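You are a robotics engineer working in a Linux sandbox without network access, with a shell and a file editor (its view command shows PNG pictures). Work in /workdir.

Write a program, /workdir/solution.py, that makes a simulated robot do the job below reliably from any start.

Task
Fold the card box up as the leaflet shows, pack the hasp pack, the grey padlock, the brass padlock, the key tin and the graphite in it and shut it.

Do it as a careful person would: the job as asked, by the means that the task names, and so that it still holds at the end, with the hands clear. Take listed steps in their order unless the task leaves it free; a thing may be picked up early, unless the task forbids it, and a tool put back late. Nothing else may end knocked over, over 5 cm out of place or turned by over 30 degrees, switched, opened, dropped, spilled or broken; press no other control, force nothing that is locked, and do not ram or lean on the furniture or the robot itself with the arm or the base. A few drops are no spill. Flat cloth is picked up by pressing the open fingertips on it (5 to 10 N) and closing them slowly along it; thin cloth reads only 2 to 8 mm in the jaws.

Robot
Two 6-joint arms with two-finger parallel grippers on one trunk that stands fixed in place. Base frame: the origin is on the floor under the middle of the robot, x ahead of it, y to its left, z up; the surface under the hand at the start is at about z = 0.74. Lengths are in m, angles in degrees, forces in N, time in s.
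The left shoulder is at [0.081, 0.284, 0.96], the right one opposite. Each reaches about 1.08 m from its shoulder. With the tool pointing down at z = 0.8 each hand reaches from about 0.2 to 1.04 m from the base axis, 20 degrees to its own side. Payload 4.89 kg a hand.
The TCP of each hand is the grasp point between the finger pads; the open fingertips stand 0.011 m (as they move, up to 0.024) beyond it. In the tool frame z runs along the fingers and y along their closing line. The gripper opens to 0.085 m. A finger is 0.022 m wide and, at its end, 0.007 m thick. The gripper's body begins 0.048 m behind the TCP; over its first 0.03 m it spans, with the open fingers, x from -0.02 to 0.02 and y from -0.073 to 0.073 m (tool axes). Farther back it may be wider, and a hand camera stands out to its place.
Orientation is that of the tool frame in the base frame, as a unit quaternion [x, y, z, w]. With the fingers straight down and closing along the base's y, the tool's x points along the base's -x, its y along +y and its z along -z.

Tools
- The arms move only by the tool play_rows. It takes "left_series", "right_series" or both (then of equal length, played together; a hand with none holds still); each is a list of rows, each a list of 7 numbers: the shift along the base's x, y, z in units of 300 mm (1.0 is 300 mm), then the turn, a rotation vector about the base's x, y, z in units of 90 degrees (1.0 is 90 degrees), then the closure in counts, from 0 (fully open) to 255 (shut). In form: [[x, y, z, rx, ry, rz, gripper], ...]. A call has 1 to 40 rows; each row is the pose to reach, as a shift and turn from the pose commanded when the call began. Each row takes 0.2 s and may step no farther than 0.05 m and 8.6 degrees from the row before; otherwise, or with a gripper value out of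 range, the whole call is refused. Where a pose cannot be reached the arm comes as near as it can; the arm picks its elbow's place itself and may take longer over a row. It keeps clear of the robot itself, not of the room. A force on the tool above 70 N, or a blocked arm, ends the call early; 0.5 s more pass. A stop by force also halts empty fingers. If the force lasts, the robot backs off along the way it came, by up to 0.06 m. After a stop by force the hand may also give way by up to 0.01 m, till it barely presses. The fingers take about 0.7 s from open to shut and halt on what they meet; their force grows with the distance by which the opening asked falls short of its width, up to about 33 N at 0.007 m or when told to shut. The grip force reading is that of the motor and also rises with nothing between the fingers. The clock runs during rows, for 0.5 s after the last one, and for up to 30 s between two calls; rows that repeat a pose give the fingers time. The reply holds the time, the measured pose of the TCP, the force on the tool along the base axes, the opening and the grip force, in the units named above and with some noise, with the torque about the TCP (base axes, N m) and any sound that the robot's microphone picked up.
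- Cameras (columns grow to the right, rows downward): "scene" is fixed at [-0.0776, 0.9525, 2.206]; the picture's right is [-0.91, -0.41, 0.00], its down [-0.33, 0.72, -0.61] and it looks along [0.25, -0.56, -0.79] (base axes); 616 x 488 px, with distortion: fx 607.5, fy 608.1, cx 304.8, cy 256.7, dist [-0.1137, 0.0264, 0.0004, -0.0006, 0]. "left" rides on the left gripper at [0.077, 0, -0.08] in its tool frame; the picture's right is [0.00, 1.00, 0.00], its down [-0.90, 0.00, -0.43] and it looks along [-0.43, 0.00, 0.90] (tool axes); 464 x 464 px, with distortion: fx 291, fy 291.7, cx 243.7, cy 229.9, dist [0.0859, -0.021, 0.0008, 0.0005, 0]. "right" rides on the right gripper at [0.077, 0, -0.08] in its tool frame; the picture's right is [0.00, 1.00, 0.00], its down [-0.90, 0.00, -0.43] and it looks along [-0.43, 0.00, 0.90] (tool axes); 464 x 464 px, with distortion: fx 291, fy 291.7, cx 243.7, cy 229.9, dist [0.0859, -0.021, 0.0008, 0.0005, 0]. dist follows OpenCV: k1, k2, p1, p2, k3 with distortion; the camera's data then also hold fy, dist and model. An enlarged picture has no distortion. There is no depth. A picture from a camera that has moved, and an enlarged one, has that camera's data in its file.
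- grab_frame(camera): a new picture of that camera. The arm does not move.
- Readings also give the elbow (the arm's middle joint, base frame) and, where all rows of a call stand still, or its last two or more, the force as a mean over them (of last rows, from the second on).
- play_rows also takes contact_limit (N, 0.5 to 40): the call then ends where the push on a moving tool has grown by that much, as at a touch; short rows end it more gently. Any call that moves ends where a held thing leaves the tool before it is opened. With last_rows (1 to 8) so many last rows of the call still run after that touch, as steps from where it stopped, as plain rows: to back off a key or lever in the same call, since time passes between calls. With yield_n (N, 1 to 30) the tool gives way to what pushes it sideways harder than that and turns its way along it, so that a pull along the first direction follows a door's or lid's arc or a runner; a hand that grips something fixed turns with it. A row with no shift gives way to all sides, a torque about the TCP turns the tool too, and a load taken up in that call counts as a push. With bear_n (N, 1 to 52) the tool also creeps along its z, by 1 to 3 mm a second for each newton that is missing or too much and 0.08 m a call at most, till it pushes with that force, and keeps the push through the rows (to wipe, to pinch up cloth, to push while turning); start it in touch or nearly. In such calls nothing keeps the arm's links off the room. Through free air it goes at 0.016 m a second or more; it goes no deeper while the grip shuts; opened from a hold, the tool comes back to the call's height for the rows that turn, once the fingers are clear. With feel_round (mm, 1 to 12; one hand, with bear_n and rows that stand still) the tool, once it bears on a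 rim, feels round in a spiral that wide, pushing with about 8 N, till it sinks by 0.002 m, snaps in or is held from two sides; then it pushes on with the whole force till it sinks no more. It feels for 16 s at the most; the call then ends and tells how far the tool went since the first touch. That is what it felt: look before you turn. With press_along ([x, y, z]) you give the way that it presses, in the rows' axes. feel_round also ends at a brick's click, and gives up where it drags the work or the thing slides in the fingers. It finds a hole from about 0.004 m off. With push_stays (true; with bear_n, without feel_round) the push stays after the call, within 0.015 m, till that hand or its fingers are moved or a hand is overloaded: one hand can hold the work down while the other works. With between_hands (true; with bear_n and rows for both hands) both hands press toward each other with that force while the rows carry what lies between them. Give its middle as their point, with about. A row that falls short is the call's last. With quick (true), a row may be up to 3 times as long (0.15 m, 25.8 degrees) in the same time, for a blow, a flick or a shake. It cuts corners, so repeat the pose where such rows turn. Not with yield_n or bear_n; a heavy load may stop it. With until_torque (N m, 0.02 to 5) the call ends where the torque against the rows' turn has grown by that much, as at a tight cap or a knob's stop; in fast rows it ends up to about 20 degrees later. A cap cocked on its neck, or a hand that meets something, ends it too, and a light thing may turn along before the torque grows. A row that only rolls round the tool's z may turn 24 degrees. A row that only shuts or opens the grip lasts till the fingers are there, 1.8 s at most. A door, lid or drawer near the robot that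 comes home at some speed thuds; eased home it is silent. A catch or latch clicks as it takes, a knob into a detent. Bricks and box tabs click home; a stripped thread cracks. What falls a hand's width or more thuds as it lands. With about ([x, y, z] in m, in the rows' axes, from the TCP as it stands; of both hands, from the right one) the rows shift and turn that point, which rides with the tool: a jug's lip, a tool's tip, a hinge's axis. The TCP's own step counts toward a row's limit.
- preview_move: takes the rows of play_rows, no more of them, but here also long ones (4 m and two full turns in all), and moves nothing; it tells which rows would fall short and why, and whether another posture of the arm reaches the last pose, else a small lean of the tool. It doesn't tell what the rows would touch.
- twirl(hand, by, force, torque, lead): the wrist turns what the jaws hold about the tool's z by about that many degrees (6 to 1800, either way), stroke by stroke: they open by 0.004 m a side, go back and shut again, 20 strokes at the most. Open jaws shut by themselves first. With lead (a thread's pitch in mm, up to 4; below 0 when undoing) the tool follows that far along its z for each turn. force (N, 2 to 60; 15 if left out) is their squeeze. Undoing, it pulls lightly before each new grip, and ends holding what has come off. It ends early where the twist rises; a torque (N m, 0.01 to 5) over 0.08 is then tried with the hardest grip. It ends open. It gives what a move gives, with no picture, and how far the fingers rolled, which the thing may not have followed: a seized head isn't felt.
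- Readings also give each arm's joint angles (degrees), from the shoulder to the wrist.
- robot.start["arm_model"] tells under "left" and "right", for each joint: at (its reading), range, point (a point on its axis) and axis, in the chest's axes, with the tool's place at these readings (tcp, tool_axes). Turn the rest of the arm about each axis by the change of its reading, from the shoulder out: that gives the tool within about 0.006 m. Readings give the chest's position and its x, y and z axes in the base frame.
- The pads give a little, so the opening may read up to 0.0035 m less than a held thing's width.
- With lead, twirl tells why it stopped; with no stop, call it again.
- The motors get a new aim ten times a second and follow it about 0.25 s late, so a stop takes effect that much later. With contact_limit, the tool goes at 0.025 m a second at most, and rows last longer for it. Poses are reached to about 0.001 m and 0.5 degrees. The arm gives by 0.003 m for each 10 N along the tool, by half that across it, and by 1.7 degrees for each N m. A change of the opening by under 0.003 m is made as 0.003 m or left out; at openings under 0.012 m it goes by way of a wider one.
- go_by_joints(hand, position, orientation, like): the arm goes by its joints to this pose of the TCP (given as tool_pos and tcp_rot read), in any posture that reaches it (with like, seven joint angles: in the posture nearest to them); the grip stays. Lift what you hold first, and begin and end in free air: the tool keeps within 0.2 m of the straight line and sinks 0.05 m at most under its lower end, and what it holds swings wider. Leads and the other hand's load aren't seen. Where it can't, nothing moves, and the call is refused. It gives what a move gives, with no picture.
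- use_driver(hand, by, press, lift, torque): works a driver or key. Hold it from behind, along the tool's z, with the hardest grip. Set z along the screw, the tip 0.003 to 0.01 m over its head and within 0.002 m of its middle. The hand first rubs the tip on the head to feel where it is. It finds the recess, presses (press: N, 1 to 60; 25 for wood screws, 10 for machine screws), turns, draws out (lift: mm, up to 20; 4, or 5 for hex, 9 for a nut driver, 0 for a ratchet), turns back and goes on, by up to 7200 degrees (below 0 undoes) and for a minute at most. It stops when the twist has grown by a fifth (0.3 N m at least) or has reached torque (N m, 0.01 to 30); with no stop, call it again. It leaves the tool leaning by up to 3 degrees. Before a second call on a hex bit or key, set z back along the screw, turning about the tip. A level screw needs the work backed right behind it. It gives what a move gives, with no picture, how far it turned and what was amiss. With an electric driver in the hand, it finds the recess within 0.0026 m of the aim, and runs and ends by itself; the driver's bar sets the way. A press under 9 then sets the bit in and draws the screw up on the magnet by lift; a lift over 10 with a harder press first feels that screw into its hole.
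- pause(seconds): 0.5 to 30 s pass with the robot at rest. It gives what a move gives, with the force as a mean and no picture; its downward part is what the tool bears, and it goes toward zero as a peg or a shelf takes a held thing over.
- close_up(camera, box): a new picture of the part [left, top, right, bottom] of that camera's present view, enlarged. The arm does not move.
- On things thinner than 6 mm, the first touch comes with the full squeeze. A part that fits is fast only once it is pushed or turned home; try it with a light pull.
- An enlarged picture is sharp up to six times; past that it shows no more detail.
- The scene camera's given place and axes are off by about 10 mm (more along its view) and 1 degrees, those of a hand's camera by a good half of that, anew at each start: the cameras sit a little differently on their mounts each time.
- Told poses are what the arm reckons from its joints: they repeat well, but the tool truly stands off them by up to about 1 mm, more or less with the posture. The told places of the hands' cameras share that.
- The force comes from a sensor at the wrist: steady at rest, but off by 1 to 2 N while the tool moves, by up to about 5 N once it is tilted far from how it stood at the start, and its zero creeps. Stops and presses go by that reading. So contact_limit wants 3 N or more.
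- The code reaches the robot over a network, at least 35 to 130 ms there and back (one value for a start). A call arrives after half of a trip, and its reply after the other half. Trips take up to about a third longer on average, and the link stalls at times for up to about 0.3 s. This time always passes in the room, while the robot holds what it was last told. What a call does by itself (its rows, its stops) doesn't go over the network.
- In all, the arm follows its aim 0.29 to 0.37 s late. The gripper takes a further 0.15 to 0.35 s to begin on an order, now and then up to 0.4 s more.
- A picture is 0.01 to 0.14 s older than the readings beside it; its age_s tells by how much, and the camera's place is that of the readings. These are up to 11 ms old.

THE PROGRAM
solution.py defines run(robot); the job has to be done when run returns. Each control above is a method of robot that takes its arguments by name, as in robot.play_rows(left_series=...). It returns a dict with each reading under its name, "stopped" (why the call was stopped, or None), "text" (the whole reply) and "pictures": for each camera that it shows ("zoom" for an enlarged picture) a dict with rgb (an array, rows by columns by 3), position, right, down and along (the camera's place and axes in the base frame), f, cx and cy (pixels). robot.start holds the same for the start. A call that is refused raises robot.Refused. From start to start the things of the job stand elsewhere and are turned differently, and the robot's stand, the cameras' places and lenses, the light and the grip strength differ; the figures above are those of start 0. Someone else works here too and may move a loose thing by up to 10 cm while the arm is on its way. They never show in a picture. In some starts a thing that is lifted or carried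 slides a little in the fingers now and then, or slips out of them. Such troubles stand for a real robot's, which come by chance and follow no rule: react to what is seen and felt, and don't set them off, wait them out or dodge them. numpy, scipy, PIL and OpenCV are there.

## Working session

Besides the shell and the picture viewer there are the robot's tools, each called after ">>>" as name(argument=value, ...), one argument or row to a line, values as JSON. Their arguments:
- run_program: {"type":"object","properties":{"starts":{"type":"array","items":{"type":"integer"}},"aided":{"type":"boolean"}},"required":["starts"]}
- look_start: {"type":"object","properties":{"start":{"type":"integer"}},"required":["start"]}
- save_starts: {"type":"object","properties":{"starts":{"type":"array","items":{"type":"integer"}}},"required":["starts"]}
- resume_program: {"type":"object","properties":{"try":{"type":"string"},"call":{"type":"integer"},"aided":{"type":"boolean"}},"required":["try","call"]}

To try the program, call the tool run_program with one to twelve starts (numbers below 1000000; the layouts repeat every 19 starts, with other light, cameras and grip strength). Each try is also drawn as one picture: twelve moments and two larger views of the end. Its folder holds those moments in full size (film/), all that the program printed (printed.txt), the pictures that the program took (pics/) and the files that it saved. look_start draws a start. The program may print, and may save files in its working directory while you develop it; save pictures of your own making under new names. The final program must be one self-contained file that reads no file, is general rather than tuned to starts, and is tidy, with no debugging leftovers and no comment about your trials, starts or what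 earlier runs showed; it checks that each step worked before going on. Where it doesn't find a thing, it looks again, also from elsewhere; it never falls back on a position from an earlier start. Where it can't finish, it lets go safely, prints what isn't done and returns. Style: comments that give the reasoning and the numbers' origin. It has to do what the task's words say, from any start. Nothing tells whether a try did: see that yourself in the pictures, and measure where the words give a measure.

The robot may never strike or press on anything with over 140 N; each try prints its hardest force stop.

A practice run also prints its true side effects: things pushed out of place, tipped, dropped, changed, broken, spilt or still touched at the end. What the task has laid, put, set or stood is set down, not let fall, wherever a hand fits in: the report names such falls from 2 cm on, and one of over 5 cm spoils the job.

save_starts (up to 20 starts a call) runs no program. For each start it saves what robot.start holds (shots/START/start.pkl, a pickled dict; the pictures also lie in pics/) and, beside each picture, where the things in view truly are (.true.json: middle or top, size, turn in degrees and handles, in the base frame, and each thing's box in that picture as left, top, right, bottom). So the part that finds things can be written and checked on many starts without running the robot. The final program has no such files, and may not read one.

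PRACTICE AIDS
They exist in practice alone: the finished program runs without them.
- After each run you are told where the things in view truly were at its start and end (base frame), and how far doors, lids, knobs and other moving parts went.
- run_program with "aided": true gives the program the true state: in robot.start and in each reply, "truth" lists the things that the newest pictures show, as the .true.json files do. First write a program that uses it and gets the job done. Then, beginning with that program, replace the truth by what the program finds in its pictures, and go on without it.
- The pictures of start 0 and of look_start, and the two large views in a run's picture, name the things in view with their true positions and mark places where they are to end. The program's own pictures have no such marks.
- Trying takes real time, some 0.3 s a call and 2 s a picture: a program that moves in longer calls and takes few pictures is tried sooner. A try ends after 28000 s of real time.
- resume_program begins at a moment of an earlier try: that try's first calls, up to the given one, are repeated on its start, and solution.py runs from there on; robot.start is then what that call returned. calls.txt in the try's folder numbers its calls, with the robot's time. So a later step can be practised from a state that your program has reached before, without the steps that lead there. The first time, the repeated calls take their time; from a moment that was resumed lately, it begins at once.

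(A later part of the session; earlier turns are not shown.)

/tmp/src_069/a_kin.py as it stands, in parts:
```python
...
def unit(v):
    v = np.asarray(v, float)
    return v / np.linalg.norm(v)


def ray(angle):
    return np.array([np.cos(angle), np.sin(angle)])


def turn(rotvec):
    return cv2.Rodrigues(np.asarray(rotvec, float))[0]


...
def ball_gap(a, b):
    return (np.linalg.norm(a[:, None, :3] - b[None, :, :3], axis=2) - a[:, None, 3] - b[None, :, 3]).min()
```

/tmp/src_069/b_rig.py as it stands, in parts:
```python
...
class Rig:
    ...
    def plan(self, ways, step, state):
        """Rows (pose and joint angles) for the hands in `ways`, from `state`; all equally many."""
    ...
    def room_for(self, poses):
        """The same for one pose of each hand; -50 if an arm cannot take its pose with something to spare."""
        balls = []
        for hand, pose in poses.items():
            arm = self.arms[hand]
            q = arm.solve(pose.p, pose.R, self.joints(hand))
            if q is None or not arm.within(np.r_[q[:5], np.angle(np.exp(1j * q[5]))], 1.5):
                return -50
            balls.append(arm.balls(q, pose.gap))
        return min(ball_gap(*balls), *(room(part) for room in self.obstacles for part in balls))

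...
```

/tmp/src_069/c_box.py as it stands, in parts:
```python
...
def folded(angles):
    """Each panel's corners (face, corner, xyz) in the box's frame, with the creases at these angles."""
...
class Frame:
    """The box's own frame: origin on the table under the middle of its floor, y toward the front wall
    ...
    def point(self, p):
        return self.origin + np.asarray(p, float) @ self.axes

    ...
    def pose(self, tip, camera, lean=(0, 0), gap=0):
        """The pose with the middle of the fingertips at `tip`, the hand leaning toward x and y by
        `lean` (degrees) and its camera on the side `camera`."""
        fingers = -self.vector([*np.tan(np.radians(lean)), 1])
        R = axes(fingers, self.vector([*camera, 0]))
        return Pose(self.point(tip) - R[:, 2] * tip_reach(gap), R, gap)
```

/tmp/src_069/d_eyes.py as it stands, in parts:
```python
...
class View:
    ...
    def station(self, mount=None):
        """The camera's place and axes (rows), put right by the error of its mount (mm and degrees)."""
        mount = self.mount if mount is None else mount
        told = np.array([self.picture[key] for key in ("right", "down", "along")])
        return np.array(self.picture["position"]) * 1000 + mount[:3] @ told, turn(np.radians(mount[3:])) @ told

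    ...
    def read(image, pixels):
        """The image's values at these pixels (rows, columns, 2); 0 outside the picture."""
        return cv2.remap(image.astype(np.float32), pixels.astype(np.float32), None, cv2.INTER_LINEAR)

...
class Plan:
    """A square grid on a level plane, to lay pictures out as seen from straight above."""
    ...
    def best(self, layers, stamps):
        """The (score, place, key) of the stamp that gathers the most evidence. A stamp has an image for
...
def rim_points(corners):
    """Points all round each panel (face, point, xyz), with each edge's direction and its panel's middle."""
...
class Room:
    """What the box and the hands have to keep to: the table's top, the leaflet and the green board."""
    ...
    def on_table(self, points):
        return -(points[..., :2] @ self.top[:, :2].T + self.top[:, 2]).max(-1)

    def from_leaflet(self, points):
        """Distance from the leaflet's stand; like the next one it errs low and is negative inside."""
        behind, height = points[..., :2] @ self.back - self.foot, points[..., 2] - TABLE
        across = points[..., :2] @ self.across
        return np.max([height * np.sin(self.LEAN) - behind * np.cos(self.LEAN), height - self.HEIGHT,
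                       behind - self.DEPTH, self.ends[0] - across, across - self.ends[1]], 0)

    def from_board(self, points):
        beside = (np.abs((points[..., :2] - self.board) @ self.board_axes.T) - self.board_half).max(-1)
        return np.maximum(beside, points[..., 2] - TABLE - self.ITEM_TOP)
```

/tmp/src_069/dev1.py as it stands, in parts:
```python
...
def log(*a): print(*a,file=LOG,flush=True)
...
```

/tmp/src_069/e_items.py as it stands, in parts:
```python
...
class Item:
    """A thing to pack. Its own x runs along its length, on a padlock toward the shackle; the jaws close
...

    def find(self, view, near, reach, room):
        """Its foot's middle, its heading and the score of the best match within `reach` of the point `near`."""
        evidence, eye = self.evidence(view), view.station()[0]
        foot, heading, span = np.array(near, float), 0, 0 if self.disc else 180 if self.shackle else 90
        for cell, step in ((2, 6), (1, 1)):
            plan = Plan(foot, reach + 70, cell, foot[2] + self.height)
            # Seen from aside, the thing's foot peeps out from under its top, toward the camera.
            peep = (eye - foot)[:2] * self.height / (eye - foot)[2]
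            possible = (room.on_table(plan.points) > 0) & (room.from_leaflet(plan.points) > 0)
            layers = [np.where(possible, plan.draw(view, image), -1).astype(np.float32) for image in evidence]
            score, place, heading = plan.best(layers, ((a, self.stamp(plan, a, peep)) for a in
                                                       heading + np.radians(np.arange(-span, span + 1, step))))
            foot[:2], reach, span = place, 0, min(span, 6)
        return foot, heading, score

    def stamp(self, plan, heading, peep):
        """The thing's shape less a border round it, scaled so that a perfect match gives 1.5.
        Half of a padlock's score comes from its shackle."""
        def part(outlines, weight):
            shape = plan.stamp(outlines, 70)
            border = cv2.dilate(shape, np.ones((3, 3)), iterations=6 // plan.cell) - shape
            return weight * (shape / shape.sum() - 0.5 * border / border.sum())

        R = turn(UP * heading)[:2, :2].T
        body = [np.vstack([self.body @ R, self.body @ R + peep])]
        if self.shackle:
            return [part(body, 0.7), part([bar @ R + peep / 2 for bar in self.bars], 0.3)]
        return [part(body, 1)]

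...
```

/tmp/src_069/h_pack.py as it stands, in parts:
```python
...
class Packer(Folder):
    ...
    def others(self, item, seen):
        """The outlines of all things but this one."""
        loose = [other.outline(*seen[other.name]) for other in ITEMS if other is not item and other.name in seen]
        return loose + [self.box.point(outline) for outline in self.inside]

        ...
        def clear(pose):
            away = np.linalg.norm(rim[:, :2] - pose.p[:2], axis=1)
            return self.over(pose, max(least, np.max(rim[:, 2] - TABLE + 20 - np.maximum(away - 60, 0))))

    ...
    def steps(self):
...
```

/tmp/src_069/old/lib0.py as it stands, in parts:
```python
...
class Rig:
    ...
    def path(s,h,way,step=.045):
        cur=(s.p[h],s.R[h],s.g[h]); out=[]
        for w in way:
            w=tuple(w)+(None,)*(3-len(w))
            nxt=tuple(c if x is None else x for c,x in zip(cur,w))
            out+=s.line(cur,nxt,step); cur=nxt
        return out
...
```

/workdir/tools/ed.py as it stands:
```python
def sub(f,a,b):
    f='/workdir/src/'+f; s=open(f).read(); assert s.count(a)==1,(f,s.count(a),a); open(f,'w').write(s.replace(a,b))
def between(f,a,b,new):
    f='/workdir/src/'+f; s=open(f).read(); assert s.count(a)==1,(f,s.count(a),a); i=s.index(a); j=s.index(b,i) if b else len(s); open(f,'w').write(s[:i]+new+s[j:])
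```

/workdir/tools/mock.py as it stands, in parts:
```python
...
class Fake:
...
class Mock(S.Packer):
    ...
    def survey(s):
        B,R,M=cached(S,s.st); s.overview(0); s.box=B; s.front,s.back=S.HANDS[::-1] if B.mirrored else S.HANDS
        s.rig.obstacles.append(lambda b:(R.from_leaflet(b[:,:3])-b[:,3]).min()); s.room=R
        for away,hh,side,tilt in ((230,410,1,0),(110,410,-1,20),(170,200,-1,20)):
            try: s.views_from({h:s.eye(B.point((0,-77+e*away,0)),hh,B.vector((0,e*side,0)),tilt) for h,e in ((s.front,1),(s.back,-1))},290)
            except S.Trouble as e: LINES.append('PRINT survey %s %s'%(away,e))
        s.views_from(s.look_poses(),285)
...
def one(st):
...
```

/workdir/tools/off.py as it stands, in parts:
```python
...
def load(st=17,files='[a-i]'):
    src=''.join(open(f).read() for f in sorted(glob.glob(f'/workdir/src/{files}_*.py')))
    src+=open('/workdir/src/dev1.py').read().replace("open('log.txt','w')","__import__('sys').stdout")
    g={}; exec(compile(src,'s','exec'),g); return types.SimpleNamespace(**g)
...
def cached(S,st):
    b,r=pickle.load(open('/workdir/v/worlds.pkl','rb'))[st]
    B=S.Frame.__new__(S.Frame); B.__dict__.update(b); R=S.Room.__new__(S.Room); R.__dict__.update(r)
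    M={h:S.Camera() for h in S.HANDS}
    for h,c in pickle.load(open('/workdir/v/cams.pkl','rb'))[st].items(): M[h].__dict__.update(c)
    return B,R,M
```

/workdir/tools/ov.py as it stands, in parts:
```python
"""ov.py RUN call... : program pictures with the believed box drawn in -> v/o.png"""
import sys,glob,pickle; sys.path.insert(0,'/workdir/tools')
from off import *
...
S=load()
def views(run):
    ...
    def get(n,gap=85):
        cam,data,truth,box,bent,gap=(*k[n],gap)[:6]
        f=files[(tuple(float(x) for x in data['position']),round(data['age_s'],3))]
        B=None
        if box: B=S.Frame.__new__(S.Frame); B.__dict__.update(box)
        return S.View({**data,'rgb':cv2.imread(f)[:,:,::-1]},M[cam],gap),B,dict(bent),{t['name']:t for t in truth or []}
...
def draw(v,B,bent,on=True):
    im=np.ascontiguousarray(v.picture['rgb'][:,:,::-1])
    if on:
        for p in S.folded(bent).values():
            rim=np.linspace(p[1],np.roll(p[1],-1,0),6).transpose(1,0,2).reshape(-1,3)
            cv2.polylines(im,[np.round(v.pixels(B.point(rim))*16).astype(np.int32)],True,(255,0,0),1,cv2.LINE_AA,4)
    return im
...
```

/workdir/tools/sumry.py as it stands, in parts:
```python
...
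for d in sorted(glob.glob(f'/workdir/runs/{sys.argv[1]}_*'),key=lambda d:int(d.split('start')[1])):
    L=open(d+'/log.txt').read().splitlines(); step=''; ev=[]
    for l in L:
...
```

View /workdir/v/o.png

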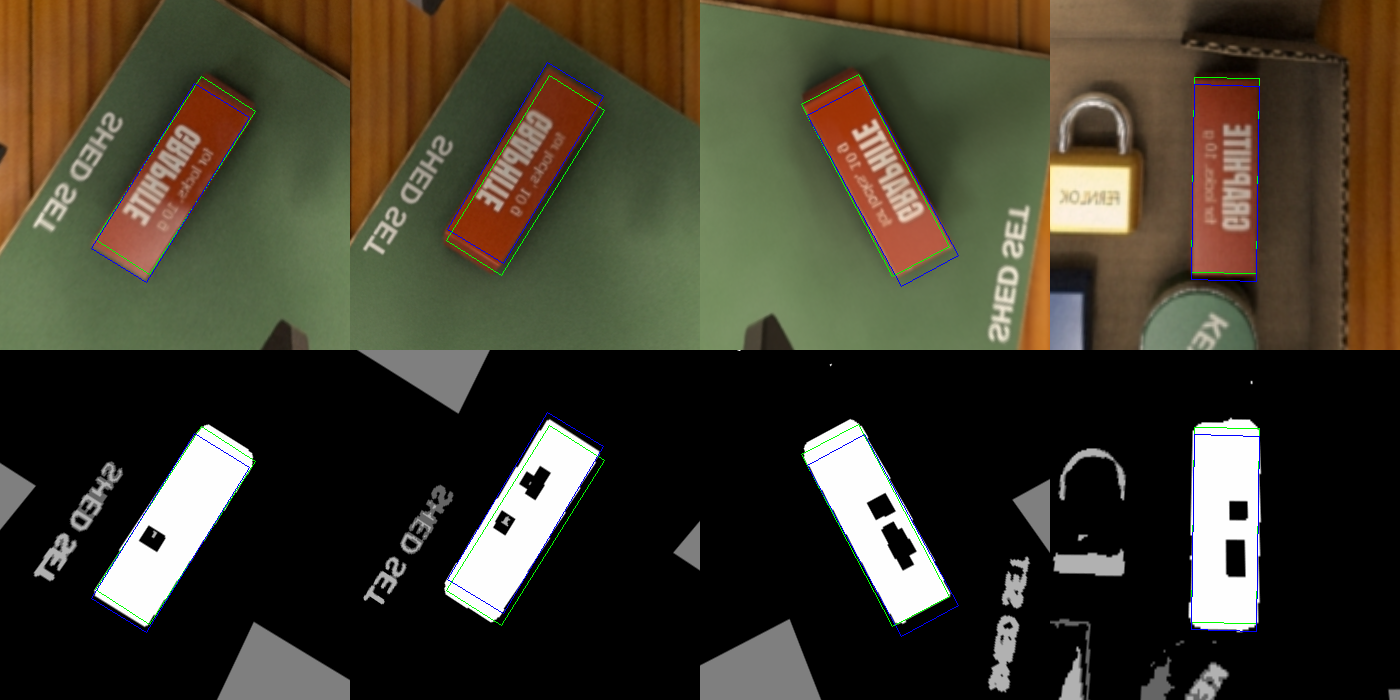

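```bash
cd /workdir && cat > tools/iterr.py <<'E'
"""error statistics of Item.find over the logged spot calls"""
import sys,re; sys.path.insert(0,'/workdir/tools')
from ov import *
import inspect,textwrap
G=S.Item.find.__globals__
cases=[]
for d in sorted(glob.glob('/workdir/runs/069_*')+glob.glob('/workdir/runs/062_*')):
    run=d.split('/')[-1]; k,get=views(run)
    st=pickle.load(open(f'{d}/state1.pkl','rb')); R=S.Room.__new__(S.Room); R.__dict__.update(st['room'])
    for m in re.finditer(r'#(\d+) spot ([a-z ]+) \(array\(\[(.*?)\]\), ([\d.]+)\)',open(d+'/log.txt').read()):
        if float(m[4])<.6: continue
        it=[i for i in S.ITEMS if i.name==m[2]][0]
        try: v,B,bent,t=get(int(m[1]))
        except KeyError: continue
        tr=t.get(it.name)
        if not tr or tr.get('tilt',0)>5: continue
        an=np.radians(tr['yaw']+(90 if it.shackle else 0)); c=np.array(tr['centre'])*1000; c[:2]-=S.ray(an)*it.shackle/2; c[2]-=it.height/2
        cases.append((it,v,R,c,an))
src=open('/workdir/src/e_items.py').read(); f0=textwrap.dedent(src[src.index('    def find('):src.index('    def stamp(')])
def test(tag,*subs):
    f=f0
    for a,b in subs: assert a in f,a; f=f.replace(a,b)
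    ns=dict(G); exec(f,ns); out=tag
    for it in S.ITEMS:
        E=[]
        for i,v,R,c,an in cases:
            if i is not it: continue
            p,h,s=ns['find'](it,v,c+(3,-2,0),20,R); e=(p-c)[:2]; to=S.unit((v.station()[0]-c)[:2]); per=360 if it.shackle else 180
            E.append((e@S.ray(an),e@S.ray(an+np.pi/2),e@to,0 if it.disc else (np.degrees(h-an)+per/2)%per-per/2,s))
        E=np.array(E); out+='\n   %-14s n=%d rms %.1f %.1f max %.1f %.1f toward cam %.1f ang %.1f score min %.2f mean %.2f'%(it.name,len(E),*np.sqrt((E[:,:2]**2).mean(0)),*abs(E[:,:2]).max(0),E[:,2].mean(),abs(E[:,3]).max(),E[:,4].min(),E[:,4].mean())
    print(out,flush=True)
test('now')
if len(sys.argv)>1:
  for s in (.6,.3): test(f'peep {s}',('* self.height / (eye','* %g * self.height / (eye'%s))
  test('blur',('np.where(possible, plan.draw(view, image), -1).astype(np.float32)','cv2.GaussianBlur(np.where(possible, plan.draw(view, image), -1).astype(np.float32),(0,0),1.5)'))
E
OMP_NUM_THREADS=1 timeout 560 python3 tools/iterr.py all
```

```text
now
   hasp pack      n=84 rms 2.6 1.1 max 6.4 3.6 toward cam -2.2 ang 1.0 score min 1.21 mean 1.29
   grey padlock   n=78 rms 3.9 1.1 max 7.1 2.8 toward cam -1.4 ang 6.0 score min 0.65 mean 0.90
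   brass padlock  n=77 rms 1.9 1.1 max 4.0 3.9 toward cam -1.2 ang 6.0 score min 0.88 mean 1.00
   key tin        n=77 rms 2.6 2.6 max 9.0 7.4 toward cam -2.4 ang 0.0 score min 0.63 mean 1.04
   graphite       n=98 rms 2.5 0.9 max 7.1 2.8 toward cam -1.8 ang 3.0 score min 0.64 mean 1.22
peep 0.6
   hasp pack      n=84 rms 1.5 0.9 max 4.2 2.7 toward cam -1.2 ang 1.0 score min 1.27 mean 1.34
   grey padlock   n=78 rms 2.9 1.0 max 6.0 2.2 toward cam -0.1 ang 4.0 score min 0.72 mean 0.94
   brass padlock  n=77 rms 1.4 0.8 max 3.1 2.2 toward cam 0.1 ang 3.0 score min 0.95 mean 1.06
   key tin        n=77 rms 1.7 1.6 max 6.3 5.0 toward cam -0.6 ang 0.0 score min 0.68 mean 1.15
   graphite       n=98 rms 1.2 1.0 max 3.1 3.5 toward cam -0.4 ang 2.0 score min 0.73 mean 1.30
peep 0.3
   hasp pack      n=84 rms 1.0 0.9 max 2.3 2.5 toward cam -0.3 ang 2.0 score min 1.28 mean 1.36
   grey padlock   n=78 rms 2.4 1.1 max 5.0 3.0 toward cam 0.9 ang 5.0 score min 0.77 mean 0.97
   brass padlock  n=77 rms 1.6 1.0 max 4.2 2.8 toward cam 1.1 ang 3.0 score min 0.98 mean 1.09
   key tin        n=77 rms 1.5 1.2 max 4.5 3.0 toward cam 0.3 ang 0.0 score min 0.72 mean 1.20
   graphite       n=98 rms 1.0 1.5 max 3.1 7.8 toward cam 0.6 ang 3.0 score min 0.72 mean 1.32
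blur
   hasp pack      n=84 rms 2.8 1.0 max 5.6 2.8 toward cam -2.6 ang 1.0 score min 1.12 mean 1.21
   grey padlock   n=78 rms 3.5 1.0 max 7.0 2.5 toward cam -1.3 ang 6.0 score min 0.60 mean 0.83
   brass padlock  n=77 rms 1.8 1.0 max 4.0 3.9 toward cam -1.3 ang 6.0 score min 0.83 mean 0.93
   key tin        n=77 rms 2.0 1.7 max 5.4 3.7 toward cam -2.2 ang 0.0 score min 0.61 mean 1.02
   graphite       n=98 rms 2.2 0.9 max 5.1 2.6 toward cam -1.9 ang 3.0 score min 0.61 mean 1.15
```

```bash
cd /workdir && cat > /tmp/fp.sh <<'E'
cd /workdir; python3 tools/build.py >/dev/null
for r in 069_start512 069_start605 069_start584 069_start401 062_start272 062_start181; do OMP_NUM_THREADS=1 python3 tools/items.py $r; done | grep -o -E "^0[0-9_a-z]+ [a-z]+|false.*|[0-9]+:MISS" | tr '\n' ' ' | sed 's/np.float64//g; s/ 06/\n06/g' | awk '{ $1=substr($1,10); print }' | cut -c1-70 | sort -k2,2 -s
E
bash /tmp/fp.sh > /tmp/fp0.txt; python3 - <<'E'
import sys; sys.path.insert(0,'/workdir/tools')
from ed import *
sub('e_items.py','''            # Seen from aside, the thing's foot peeps out from under its top, toward the camera.
            peep = (eye - foot)[:2] * self.height / (eye - foot)[2]''','''            # Seen from aside, a side peeps out from under the top, toward the camera; its upper half is lit.
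            peep = (eye - foot)[:2] * self.height / 2 / (eye - foot)[2]''')
sub('e_items.py','bar @ R + peep / 2 for','bar @ R + peep for')
E
bash /tmp/fp.sh > /tmp/fp1.txt; paste /tmp/fp0.txt /tmp/fp1.txt | expand -t 72; OMP_NUM_THREADS=1 python3 tools/iterr.py
```

```text
512 brass false [(0.42, 307), (0.39, 322), (0.3, 300), (0.29, 315)]     512 brass false [(0.49, 307), (0.46, 322), (0.29, 300), (0.27, 315)]
605 brass 416:MISS false [(0.52, 416), (0.35, 353), (0.31, 325), (0.31  605 brass false [(0.4, 325), (0.39, 353), (0.28, 346), (0.26, 318)]
584 brass false [(0.48, 327), (0.43, 215), (0.34, 342), (0.31, 290)]    584 brass false [(0.5, 327), (0.48, 215), (0.37, 342), (0.37, 290)]
401 brass false [(0.4, 278), (0.33, 293), (0.3, 271), (0.29, 286)]      401 brass false [(0.48, 278), (0.37, 293), (0.33, 286), (0.33, 271)]
272 brass false [(0.28, 350), (0.28, 334), (0.28, 326), (0.27, 318)]    272 brass false [(0.36, 334), (0.34, 326), (0.33, 386), (0.33, 350)]
181 brass false [(0.42, 360), (0.36, 353), (0.33, 375), (0.28, 368)]    181 brass false [(0.5, 360), (0.43, 353), (0.36, 375), (0.3, 368)]
512 graphite false [(0.48, 307), (0.28, 322), (0.24, 330), (0.23, 309)  512 graphite false [(0.41, 307), (0.35, 300), (0.3, 322), (0.25, 330)]
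605 graphite false [(0.39, 327), (0.3, 337), (0.29, 377), (0.29, 369)]  605 graphite false [(0.49, 327), (0.47, 325), (0.33, 337), (0.32, 369)
584 graphite false [(0.27, 327), (0.26, 215), (0.24, 320), (0.23, 366)  584 graphite false [(0.42, 327), (0.37, 215), (0.32, 373), (0.27, 290)
401 graphite false [(0.49, 278), (0.42, 280), (0.29, 323), (0.24, 316)  401 graphite false [(0.52, 278), (0.5, 280), (0.44, 323), (0.25, 316)]
272 graphite false [(0.57, 348), (0.57, 347), (0.57, 339), (0.57, 316)  272 graphite false [(0.56, 323), (0.55, 324), (0.54, 348), (0.54, 347)
181 graphite false [(0.58, 360), (0.5, 362), (0.33, 353), (0.25, 405)]  181 graphite false [(0.58, 362), (0.54, 360), (0.41, 405), (0.36, 390)
512 grey false [(0.48, 300), (0.46, 307), (0.17, 375), (0.17, 373)]     512 grey false [(0.54, 307), (0.53, 300), (0.19, 375), (0.19, 373)]
605 grey false [(0.53, 318), (0.28, 325), (0.19, 311), (0.17, 400)]     605 grey false [(0.6, 318), (0.35, 325), (0.2, 397), (0.19, 398)]
584 grey false [(0.58, 327), (0.55, 215), (0.49, 366), (0.48, 320)]     584 grey false [(0.73, 327), (0.65, 215), (0.59, 366), (0.55, 320)]
401 grey false [(0.48, 271), (0.37, 278), (0.17, 325), (0.17, 310)]     401 grey false [(0.54, 271), (0.46, 278), (0.19, 325), (0.19, 310)]
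272 grey false [(0.41, 316), (0.41, 309), (0.4, 348), (0.4, 347)]       272 grey false [(0.49, 309), (0.48, 316), (0.47, 332), (0.46, 347)]
181 grey false [(0.63, 360), (0.52, 353), (0.27, 418), (0.26, 439)]     181 grey false [(0.75, 360), (0.55, 353), (0.34, 439), (0.34, 418)]
512 hasp 315:MISS false [(0.24, 330), (0.23, 375), (0.23, 373), (0.23,  512 hasp 315:MISS false [(0.25, 330), (0.24, 375), (0.24, 373), (0.24,
605 hasp false [(0.24, 407), (0.23, 400), (0.23, 398), (0.23, 397)]     605 hasp false [(0.24, 407), (0.24, 400), (0.24, 398), (0.24, 397)]
584 hasp 335:MISS false [(0.24, 350), (0.23, 394), (0.23, 388), (0.23,  584 hasp 335:MISS false [(0.41, 215), (0.25, 394), (0.25, 329), (0.24,
401 hasp false [(0.23, 310), (0.23, 295), (0.22, 325), (0.2, 280)]      401 hasp false [(0.24, 325), (0.24, 310), (0.24, 295), (0.22, 280)]
272 hasp 361:MISS false [(0.23, 402), (0.23, 386), (0.23, 210), (0.22,  272 hasp 361:MISS false [(0.25, 402), (0.24, 386), (0.24, 370), (0.23,
181 hasp false [(0.23, 464), (0.23, 453), (0.23, 442), (0.23, 431)]     181 hasp false [(0.25, 392), (0.24, 464), (0.24, 453), (0.24, 442)]
512 key 381:MISS 388:MISS false [(0.35, 322), (0.34, 337), (0.24, 307)  512 key 381:MISS false [(0.44, 337), (0.42, 322), (0.34, 307), (0.18, 
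605 key 407:MISS 416:MISS false [(0.55, 416), (0.29, 369), (0.2, 407),  605 key 407:MISS false [(0.38, 369), (0.28, 325), (0.23, 407), (0.17, 
584 key 366:MISS 394:MISS false [(0.46, 327), (0.33, 366), (0.26, 215)  584 key 394:MISS false [(0.6, 327), (0.48, 215), (0.25, 290), (0.19, 3
401 key 341:MISS false [(0.28, 278), (0.23, 271), (0.18, 341), (0.17,   401 key false [(0.42, 278), (0.19, 271), (0.18, 301), (0.17, 325)]
272 key false [(0.31, 316), (0.31, 315), (0.3, 348), (0.3, 347)]        272 key false [(0.45, 316), (0.45, 315), (0.44, 348), (0.44, 347)]
181 key false [(0.3, 360), (0.18, 353), (0.17, 453), (0.17, 420)]       181 key false [(0.44, 360), (0.31, 353), (0.17, 464), (0.17, 453)]
now
   hasp pack      n=84 rms 1.3 0.9 max 3.3 2.5 toward cam -1.0 ang 1.0 score min 1.27 mean 1.35
   grey padlock   n=78 rms 2.9 1.0 max 6.0 2.9 toward cam -0.3 ang 6.0 score min 0.70 mean 0.95
   brass padlock  n=77 rms 1.3 0.8 max 3.0 1.9 toward cam -0.1 ang 6.0 score min 0.96 mean 1.07
   key tin        n=77 rms 1.5 1.3 max 5.4 4.0 toward cam -0.2 ang 0.0 score min 0.69 mean 1.17
   graphite       n=98 rms 1.1 1.1 max 3.0 4.9 toward cam -0.1 ang 2.0 score min 0.73 mean 1.31
```

```bash
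cd /workdir && sed -n '/    def find(/,/    def outline(/p' src/e_items.py && python3 - <<'E'
import sys; sys.path.insert(0,'/workdir/tools')
from ed import *
between('e_items.py','        foot, heading, span = np.array(near, float)','    def stamp(self, plan','''        foot, heading, span = np.array(near, float), 0, 0 if self.disc else 180 if self.shackle else 90
        scores = []
        # Seen from aside, a side peeps out from under the top, toward the camera. Only its upper half is well lit,
        # which matters for the exact place but not for telling the thing from others.
        for cell, step, side in ((2, 6, 1), (1, 1, 1), (1, 1, 0.5)):
            plan = Plan(foot, reach + 70, cell, foot[2] + self.height)
            peep = (eye - foot)[:2] * side * self.height / (eye - foot)[2]
            possible = (room.on_table(plan.points) > 0) & (room.from_leaflet(plan.points) > 0)
            layers = [np.where(possible, plan.draw(view, image), -1).astype(np.float32) for image in evidence]
            score, place, heading = plan.best(layers, ((a, self.stamp(plan, a, peep)) for a in
                                                       heading + np.radians(np.arange(-span, span + 1, step))))
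            foot[:2], reach, span = place, 0, min(span, step)
            scores.append(score)
        return foot, heading, scores[1]

''')
sub('e_items.py','bar @ R + peep for','bar @ R + peep / 2 for')
E
sed -n '/    def find(/,/    def outline(/p' src/e_items.py; python3 tools/build.py; OMP_NUM_THREADS=1 python3 tools/iterr.py
```

```text
    def find(self, view, near, reach, room):
        """Its foot's middle, its heading and the score of the best match within `reach` of the point `near`."""
        evidence, eye = self.evidence(view), view.station()[0]
        foot, heading, span = np.array(near, float), 0, 0 if self.disc else 180 if self.shackle else 90
        for cell, step in ((2, 6), (1, 1)):
            plan = Plan(foot, reach + 70, cell, foot[2] + self.height)
            # Seen from aside, a side peeps out from under the top, toward the camera; its upper half is lit.
            peep = (eye - foot)[:2] * self.height / 2 / (eye - foot)[2]
            possible = (room.on_table(plan.points) > 0) & (room.from_leaflet(plan.points) > 0)
            layers = [np.where(possible, plan.draw(view, image), -1).astype(np.float32) for image in evidence]
            score, place, heading = plan.best(layers, ((a, self.stamp(plan, a, peep)) for a in
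                                                       heading + np.radians(np.arange(-span, span + 1, step))))
            foot[:2], reach, span = place, 0, min(span, 6)
        return foot, heading, score

    def stamp(self, plan, heading, peep):
        """The thing's shape less a border round it, scaled so that a perfect match gives 1.5.
        Half of a padlock's score comes from its shackle."""
        def part(outlines, weight):
            shape = plan.stamp(outlines, 70)
            border = cv2.dilate(shape, np.ones((3, 3)), iterations=6 // plan.cell) - shape
            return weight * (shape / shape.sum() - 0.5 * border / border.sum())

        R = turn(UP * heading)[:2, :2].T
        body = [np.vstack([self.body @ R, self.body @ R + peep])]
        if self.shackle:
            return [part(body, 0.7), part([bar @ R + peep for bar in self.bars], 0.3)]
        return [part(body, 1)]

    def outline(self, foot, heading):
    def find(self, view, near, reach, room):
        """Its foot's middle, its heading and the score of the best match within `reach` of the point `near`."""
        evidence, eye = self.evidence(view), view.station()[0]
        foot, heading, span = np.array(near, float), 0, 0 if self.disc else 180 if self.shackle else 90
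        scores = []
        # Seen from aside, a side peeps out from under the top, toward the camera. Only its upper half is well lit,
        # which matters for the exact place but not for telling the thing from others.
        for cell, step, side in ((2, 6, 1), (1, 1, 1), (1, 1, 0.5)):
            plan = Plan(foot, reach + 70, cell, foot[2] + self.height)
            peep = (eye - foot)[:2] * side * self.height / (eye - foot)[2]
            possible = (room.on_table(plan.points) > 0) & (room.from_leaflet(plan.points) > 0)
            layers = [np.where(possible, plan.draw(view, image), -1).astype(np.float32) for image in evidence]
            score, place, heading = plan.best(layers, ((a, self.stamp(plan, a, peep)) for a in
                                                       heading + np.radians(np.arange(-span, span + 1, step))))
            foot[:2], reach, span = place, 0, min(span, step)
            scores.append(score)
        return foot, heading, scores[1]

    def stamp(self, plan, heading, peep):
        """The thing's shape less a border round it, scaled so that a perfect match gives 1.5.
        Half of a padlock's score comes from its shackle."""
        def part(outlines, weight):
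            shape = plan.stamp(outlines, 70)
            border = cv2.dilate(shape, np.ones((3, 3)), iterations=6 // plan.cell) - shape
            return weight * (shape / shape.sum() - 0.5 * border / border.sum())

        R = turn(UP * heading)[:2, :2].T
        body = [np.vstack([self.body @ R, self.body @ R + peep])]
        if self.shackle:
            return [part(body, 0.7), part([bar @ R + peep / 2 for bar in self.bars], 0.3)]
        return [part(body, 1)]

    def outline(self, foot, heading):
1906 lines
now
   hasp pack      n=84 rms 1.4 0.9 max 4.2 2.7 toward cam -1.0 ang 1.0 score min 1.21 mean 1.29
   grey padlock   n=78 rms 2.7 1.1 max 5.0 3.3 toward cam 0.3 ang 6.0 score min 0.65 mean 0.90
   brass padlock  n=77 rms 1.4 0.8 max 3.2 2.1 toward cam 0.4 ang 5.0 score min 0.88 mean 1.00
   key tin        n=77 rms 1.5 1.4 max 5.4 4.8 toward cam -0.2 ang 0.0 score min 0.63 mean 1.04
   graphite       n=98 rms 1.1 1.1 max 3.0 4.2 toward cam -0.1 ang 2.0 score min 0.64 mean 1.22
```

```bash
cd /workdir
cat tools/off.py | head -60; nproc; python3 - <<'E'
import sys; sys.path.insert(0,'/workdir/tools')
from off import *
S=load()
for st in range(19):
    B,R,M=cached(S,st); c=B.point((0,-77,0)); rim=B.point(S.rim_points(S.folded({}))[0][0])
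    print(st,c[:2].round(),round(np.degrees(B.heading)),'leaf %.0f board %.0f table %.0f'%(R.from_leaflet(rim).min(),R.from_board(rim).min(),R.on_table(rim).min()),R.board.round(),round(R.foot),round(np.degrees(np.arctan2(*R.back[::-1]))))
E
```

```text
import pickle,glob,json,numpy as np,types,sys
def load(st=17,files='[a-i]'):
    src=''.join(open(f).read() for f in sorted(glob.glob(f'/workdir/src/{files}_*.py')))
    src+=open('/workdir/src/dev1.py').read().replace("open('log.txt','w')","__import__('sys').stdout")
    g={}; exec(compile(src,'s','exec'),g); return types.SimpleNamespace(**g)
def start(st):
    s=pickle.load(open(f'/workdir/shots/{st}/start.pkl','rb')); d={}
    for f in sorted(glob.glob(f'/workdir/shots/{st}/pics/*.true.json')):
        j=json.load(open(f))
        for t in (j if isinstance(j,list) else j.get('things',j.get('truth'))): d[t['name']]=t
    return s,d
def survey(st):
    f=glob.glob(f'/workdir/runs/04[012]_start{st}/data.pkl')[0]
    D=pickle.load(open(f,'rb')); d={}
    for x in D[::-1]:
        for t in x[3] or []: d[t['name']]=t
    return D,{**start(st)[1],**d}
def world(S,st):
    D,d=survey(st); M={h:S.Camera() for h in S.HANDS}
    V=[S.View(p,M[h]) for tag,h,p,_ in D if tag in('over','cal')]
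    B=S.search_box(V[1::-1],S.Frame(500,-150,0),{},180); B=S.Frame(*B.origin[:2],B.heading)
    B=S.fit_box(V,B,{},calibrate=True)[0]
    for h in M: M[h].gains[:]=np.mean([v.cast(B) for v in V[2:] if v.mount is M[h].mount],0)
    V=[S.View(p,M[h]) for tag,h,p,_ in D if tag in('over','cal')]
    return B,S.Room(V+[S.View(start(st)[0]['pictures'][h],M[h]) for h in M]),M,D,d
def cached(S,st):
    b,r=pickle.load(open('/workdir/v/worlds.pkl','rb'))[st]
    B=S.Frame.__new__(S.Frame); B.__dict__.update(b); R=S.Room.__new__(S.Room); R.__dict__.update(r)
    M={h:S.Camera() for h in S.HANDS}
    for h,c in pickle.load(open('/workdir/v/cams.pkl','rb'))[st].items(): M[h].__dict__.update(c)
    return B,R,M
2
0 [ 424. -271.] 79 leaf 8 board 94 table 58 [394. 272.] 623 -5
1 [ 452. -303.] 86 leaf 66 board 67 table 10 [572. 139.] 692 -2
2 [ 484. -178.] 119 leaf 8 board 39 table -33 [603. 215.] 691 4
3 [ 474. -241.] 113 leaf 8 board 113 table -32 [643. 270.] 709 -4
4 [ 474. -341.] 100 leaf 42 board 101 table 5 [614. 133.] 694 0
5 [ 521. -343.] 60 leaf 36 board 127 table -90 [570. 171.] 717 14
6 [ 417. -325.] 51 leaf 30 board 25 table -108 [472. 131.] 712 -4
7 [ 448. -278.] 85 leaf 63 board 109 table 3 [612. 267.] 654 11
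8 [ 491. -241.] 89 leaf 97 board -3 table -0 [559. 160.] 831 -18
9 [ 480. -226.] 73 leaf 2 board 1 table -2 [507. 180.] 683 1
10 [ 424. -278.] 84 leaf 57 board 8 table 74 [428. 168.] 699 -14
11 [ 402. -298.] 60 leaf 26 board 88 table -10 [338. 189.] 632 8
12 [ 380. -282.] 68 leaf 71 board 47 table -15 [517. 182.] 676 -2
13 [ 499. -208.] 115 leaf 35 board 11 table -12 [425. 220.] 674 11
14 [ 435. -135.] -97 leaf 15 board 48 table 23 [592. 272.] 611 3
15 [ 497. -249.] 103 leaf 53 board 22 table -31 [631. 134.] 736 0
16 [ 382. -308.] 85 leaf 92 board 67 table -15 [591. 159.] 660 -4
17 [ 416. -243.] 76 leaf 112 board 25 table -58 [556. 206.] 734 0
18 [ 488. -298.] 65 leaf 65 board 23 table -61 [630. 149.] 801 -12
```

```bash
cd /workdir && cat > tools/fuzz.py <<'E'
"""fuzz.py first last [v] : the mock on made-up layouts (odd seeds: blank turned round)"""
import sys,copy; sys.path.insert(0,'/workdir/tools')
import mock; from mock import *
real=mock.cached; DS={}
def made(seed):
    g=np.random.default_rng(seed)
    while True:
        i,j=g.integers(19,size=2); B,R,M=real(S,i); Rj=real(S,j)[1]
        c=B.point((0,-77,0))[:2]
        if B.mirrored!=bool(seed%2): c=c+(0,130 if seed%2 else -130)      # the floor's middle stays about where it was
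        c=c+g.uniform(-40,40,2); h=np.radians(g.uniform(52,120)+180*(seed%2))
        B=S.Frame(*(c+77*S.ray(h)),h); a=g.uniform(-np.pi,np.pi); T=S.turn(S.UP*a)[:2,:2]
        R.board,R.board_half,R.board_axes=Rj.board+g.uniform(-30,30,2),Rj.board_half,Rj.board_axes@T.T
        rim=B.point(S.rim_points(S.folded({}))[0][0]); cs=np.array([[*(R.board+(R.board_half*(x,y))@R.board_axes),740] for x in(-1,1) for y in(-1,1)])
        if R.from_leaflet(rim).min()>3 and R.from_board(rim).min()>0 and R.on_table(rim).min()>-100 and R.on_table(B.point([(-101,89,0),(-101,-89,0)])).min()>5 and R.on_table(cs).min()>0 and R.from_leaflet(cs).min()>0: break
    if j not in DS: DS[j]=survey(j)[1]
    d=copy.deepcopy(DS[j])
    for it in S.ITEMS:
        t=d[it.name]; t['centre']=[*((R.board+T@(np.array(t['centre'][:2])*1000-Rj.board))/1000),.76]; t['yaw']+=np.degrees(a)
    return i,B,R,M,d
def fz(seed):
    i,B,R,M,d=made(seed); mock.cached=lambda S,st:(B,R,M); mock.survey=lambda st:(None,d)
    import io,contextlib
    with contextlib.redirect_stdout(io.StringIO()) as o: one(int(i))
    rim=B.point(S.rim_points(S.folded({}))[0][0]); o=o.getvalue()
    if 'FAIL' in o or 'v' in sys.argv: print(f'seed {seed} at {B.origin[:2].round()} {np.degrees(B.heading):.0f} leaf {R.from_leaflet(rim).min():.0f} table {R.on_table(rim).min():.0f} board {R.board.round()} |',' '.join(l for l in o.splitlines()[1:] if 'survey' not in l)[:600 if 'v' in sys.argv else 260],flush=True)
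    return 'FAIL' in o
if __name__=='__main__':
    from multiprocessing import Pool
    seeds=range(int(sys.argv[1]),int(sys.argv[2])); bad=np.array(Pool(2).map(fz,seeds,1))
    print('failed: usual',sum(b for s,b in zip(seeds,bad) if s%2==0),'turned',sum(b for s,b in zip(seeds,bad) if s%2),'of',len(bad))
E
OMP_NUM_THREADS=1 timeout 570 python3 tools/fuzz.py 0 80
```

```text
seed 3 at [ 466. -259.] 293 leaf 26 table -57 board [628. 165.] |   lock the front wall: FAIL     lock the front wall: PRINT no free way was found for the arms @act>lock>travel
seed 4 at [ 401. -224.] 113 leaf 53 table 25 board [639. 288.] |   fold the wings in: room 3    pack the brass padlock: FAIL     pack the brass padlock: room -6    pack the brass padlock: PRINT there is no room for the arms @act>skim>go>move
seed 9 at [ 558. -304.] 280 leaf 81 table -17 board [644. 136.] |   lock the front wall: FAIL     lock the front wall: PRINT no free way was found for the arms @act>lock>travel
seed 13 at [ 576. -285.] 282 leaf 65 table -8 board [564. 278.] |   lock the front wall: FAIL     lock the front wall: PRINT no free way was found for the arms @act>lock>travel
seed 17 at [ 481. -305.] 275 leaf 46 table 32 board [526. 185.] |   lock the front wall: FAIL     lock the front wall: PRINT no free way was found for the arms @act>lock>travel
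seed 19 at [ 544. -202.] 287 leaf 12 table -10 board [615. 260.] |   lock the front wall: FAIL     lock the front wall: PRINT no free way was found for the arms @act>lock>travel
seed 21 at [ 464. -199.] 276 leaf 58 table 11 board [583. 248.] |   lock the front wall: FAIL     lock the front wall: PRINT no free way was found for the arms @act>lock>travel
seed 23 at [ 431. -244.] 282 leaf 81 table -49 board [623. 125.] |   lock the front wall: FAIL     lock the front wall: PRINT no free way was found for the arms @act>lock>travel
seed 25 at [ 423. -194.] 257 leaf 55 table -37 board [625. 300.] |   lock the front wall: FAIL     lock the front wall: PRINT no free way was found for the arms @act>lock>travel
seed 27 at [ 469. -255.] 284 leaf 88 table -75 board [532. 229.] |   lock the front wall: FAIL     lock the front wall: PRINT no free way was found for the arms @act>lock>travel
seed 29 at [ 435. -269.] 286 leaf 61 table -62 board [641. 288.] |   lock the front wall: FAIL     lock the front wall: PRINT no free way was found for the arms @act>lock>travel
seed 30 at [ 381. -232.] 79 leaf 108 table -4 board [602. 123.] |   pack the graphite: FAIL     pack the graphite: PRINT the graphite is out of reach @act>take>grasp
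seed 33 at [ 515. -329.] 268 leaf 79 table -29 board [653. 249.] |   lock the front wall: FAIL     lock the front wall: PRINT no free way was found for the arms @act>lock>travel
seed 35 at [ 345. -266.] 272 leaf 147 table 3 board [370. 283.] |   lock the front wall: FAIL     lock the front wall: PRINT no free way was found for the arms @act>lock>travel
seed 37 at [ 372. -261.] 249 leaf 67 table -2 board [605. 249.] |   lock the front wall: FAIL     lock the front wall: PRINT no free way was found for the arms @act>lock>travel
seed 39 at [ 391. -210.] 257 leaf 104 table 29 board [619. 224.] |   lock the front wall: FAIL     lock the front wall: PRINT no free way was found for the arms @act>lock>travel
seed 41 at [ 482. -160.] 281 leaf 38 table 3 board [597. 292.] |   lock the front wall: FAIL     lock the front wall: PRINT no free way was found for the arms @act>lock>travel
seed 43 at [ 476. -221.] 297 leaf 48 table -61 board [557. 157.] |   lock the front wall: FAIL     lock the front wall: PRINT no free way was found for the arms @act>lock>travel
seed 45 at [ 550. -325.] 280 leaf 90 table -23 board [595. 194.] |   lock the front wall: FAIL     lock the front wall: PRINT no free way was found for the arms @act>lock>travel
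seed 49 at [ 552. -315.] 293 leaf 81 table -73 board [622. 162.] |   lock the front wall: FAIL     lock the front wall: PRINT no free way was found for the arms @act>lock>travel
seed 57 at [ 513. -320.] 284 leaf 5 table 22 board [590. 141.] |   lock the front wall: FAIL     lock the front wall: PRINT no free way was found for the arms @act>lock>travel
seed 59 at [ 491. -239.] 299 leaf 10 table -53 board [543. 234.] |   lock the front wall: FAIL     lock the front wall: PRINT no free way was found for the arms @act>lock>travel
seed 61 at [ 510. -275.] 289 leaf 45 table -52 board [586. 160.] |   lock the front wall: FAIL     lock the front wall: PRINT no free way was found for the arms @act>lock>travel
seed 63 at [ 448. -238.] 291 leaf 31 table 27 board [616. 254.] |   lock the front wall: FAIL     lock the front wall: PRINT no free way was found for the arms @act>lock>travel
seed 69 at [ 461. -199.] 286 leaf 10 table 57 board [608. 218.] |   lock the front wall: FAIL     lock the front wall: PRINT no free way was found for the arms @act>lock>travel
seed 71 at [ 457. -214.] 295 leaf 66 table -73 board [535. 196.] |   lock the front wall: FAIL     lock the front wall: PRINT no free way was found for the arms @act>lock>travel
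seed 73 at [ 403. -213.] 283 leaf 81 table 12 board [617. 168.] |   lock the front wall: FAIL     lock the front wall: PRINT no free way was found for the arms @act>lock>travel
seed 75 at [ 364. -215.] 279 leaf 122 table -7 board [629. 159.] |   lock the front wall: FAIL     lock the front wall: PRINT no free way was found for the arms @act>lock>travel
seed 77 at [ 436. -268.] 255 leaf 43 table -29 board [586. 290.] |   lock the front wall: FAIL     lock the front wall: PRINT no free way was found for the arms @act>lock>travel
seed 79 at [ 477. -211.] 289 leaf 85 table -85 board [656. 164.] |   lock the front wall: FAIL     lock the front wall: PRINT no free way was found for the arms @act>lock>travel
failed: usual 2 turned 28 of 80
```

```bash
cd /workdir && cat > /tmp/f1.py <<'E'
import sys; sys.path.insert(0,'/workdir/tools')
from fuzz import *
B,R,M=real(S,14); j=Mock(Fake(14)); j.st=14; j.d=survey(14)[1]
for name,step in j.steps()[:3]: step()
print('14 box',j.box.origin,np.degrees(j.box.heading))
j.rig.obstacles.clear()
def stance(b,px,tx,lean,z=66,cam=(0,-1)):
    return {j.front:b.pose((px,84.5,16),(np.sign(px),0),(0,0),13), j.back:b.pose((tx,84,z),cam,lean)}
for tag,a in (('now',(-45,63,(14,-22))),('lean30',(-45,63,(14,-30))),('x25',(-45,63,(25,-22))),('x25,-10',(-45,63,(25,-10))),('swap',(45,-63,(-14,-22)))):
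    print(tag)
    for y in (-260,-320,-380):
        print('  y',y,*['|'+' '.join('%4.0f'%j.rig.room_for(stance(S.Frame(x,y,np.radians(h)),*a)) for h in (255,270,285)) for x in (420,460,500,540)])
E
OMP_NUM_THREADS=1 python3 /tmp/f1.py; OMP_NUM_THREADS=1 python3 tools/fuzz.py 3 5 v;  OMP_NUM_THREADS=1 python3 tools/fuzz.py 30 31 v
```

```text
14 box [ 490. -340.  740.] -82.0
now
seed 3 at [ 466. -259.] 293 leaf 26 table -57 board [628. 165.] | fold the sides up   goal (array([ 500., -320.]), 270, 'far', array([ 34.4, -60.6])) lack 2 0 61 -> 1    lock the front wall: FAIL     lock the front wall: PRINT no free way was found for the arms @act>lock>travel
seed 4 at [ 401. -224.] 113 leaf 53 table 25 board [639. 288.] | fold the sides up   goal (array([ 500., -160.]), 90, 'far', array([99. , 63.6])) lack 0 0 65 -> 0  fold the front ears in   goal (array([ 470., -160.]), 90, 'far', array([-30.,   0.])) lack 26 25 0 -> 9    fold the wings in: room 3  pack the hasp packplace [ 0. -0.]  pack the grey padlockplace [ 0. -0.]    pack the brass padlock: FAIL     pack the brass padlock: room -6    pack the brass padlock: PRINT there is no room for the arms @act>skim>go>move
failed: usual 1 turned 1 of 2
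seed 30 at [ 381. -232.] 79 leaf 108 table -4 board [602. 123.] | fold the sides up   goal (array([ 490., -220.]), 90, 'far', array([109.2,  11.7])) lack 0 0 69 -> 12  fold the wings in   goal (array([ 500., -160.]), 90, 'far', array([10., 60.])) lack 0 59 12 -> 0  pack the hasp packplace [ 0. -0.]  pack the grey padlockplace [ 0. -0.]  pack the brass padlockplace [0. 0.]  pack the key tinplace [0. 0.]    pack the graphite: FAIL     pack the graphite: PRINT the graphite is out of reach @act>take>grasp
failed: usual 1 turned 0 of 1Traceback (most recent call last):
  File "/tmp/f1.py", line 12, in <module>
    print('  y',y,*['|'+' '.join('%4.0f'%j.rig.room_for(stance(S.Frame(x,y,np.radians(h)),*a)) for h in (255,270,285)) for x in (420,460,500,540)])
                        ~~~~~~~~^^^^^^^^^^^^^^^^^^^^^^^^^^^^^^^^^^^^^^^^^^^^^^^^^^^^^^^^^^^^^^^^^^^^^^^^^^^^^^^^^^^^^^
  File "/tmp/f1.py", line 12, in <genexpr>
    print('  y',y,*['|'+' '.join('%4.0f'%j.rig.room_for(stance(S.Frame(x,y,np.radians(h)),*a)) for h in (255,270,285)) for x in (420,460,500,540)])
                                         ~~~~~~~~~~~~~~^^^^^^^^^^^^^^^^^^^^^^^^^^^^^^^^^^^^^^^
  File "s", line 234, in room_for
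TypeError: 'numpy.float64' object is not iterable
```

```bash
cd /workdir && python3 - <<'E'
import sys; sys.path.insert(0,'/workdir/tools')
from ed import *
sub('b_rig.py','return min(ball_gap(*balls), *(room(part) for room in self.obstacles for part in balls))','return min([ball_gap(*balls)] + [room(part) for room in self.obstacles for part in balls])')
E
OMP_NUM_THREADS=1 python3 /tmp/f1.py
```

```text
14 box [ 490. -340.  740.] -82.0
now
  y -260 |  10   10   10 |  10   10   10 | -50   10   10 | -50  -50   10
  y -320 | -50   10   10 | -50   10   10 | -50  -50   10 | -50  -50  -50
  y -380 | -50  -50   10 | -50  -50  -50 | -50  -50  -50 | -50  -50  -50
lean30
  y -260 |  16   16   16 |  16   16   16 |  16   16   16 | -50   16   16
  y -320 |  16   16   16 |  16   16   16 | -50   16   16 | -50  -50   16
  y -380 | -50   16   16 | -50  -50   16 | -50  -50  -50 | -50  -50  -50
x25
  y -260 |  25   25   25 | -50   24   25 | -50  -50   25 | -50  -50   25
  y -320 | -50  -50   25 | -50  -50   25 | -50  -50  -50 | -50  -50  -50
  y -380 | -50  -50  -50 | -50  -50  -50 | -50  -50  -50 | -50  -50  -50
x25,-10
  y -260 | -50  -50   22 | -50  -50   22 | -50  -50  -50 | -50  -50  -50
  y -320 | -50  -50  -50 | -50  -50  -50 | -50  -50  -50 | -50  -50  -50
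  y -380 | -50  -50  -50 | -50  -50  -50 | -50  -50  -50 | -50  -50  -50
swap
  y -260 | -50  -50  -27 | -50  -50  -27 | -50  -50  -26 | -50  -50  -26
  y -320 | -50  -24  -29 | -50  -22  -29 | -50  -20  -29 | -50  -19  -29
  y -380 | -19  -29  -23 | -15  -28  -25 | -50  -27  -26 | -50  -26  -50
```

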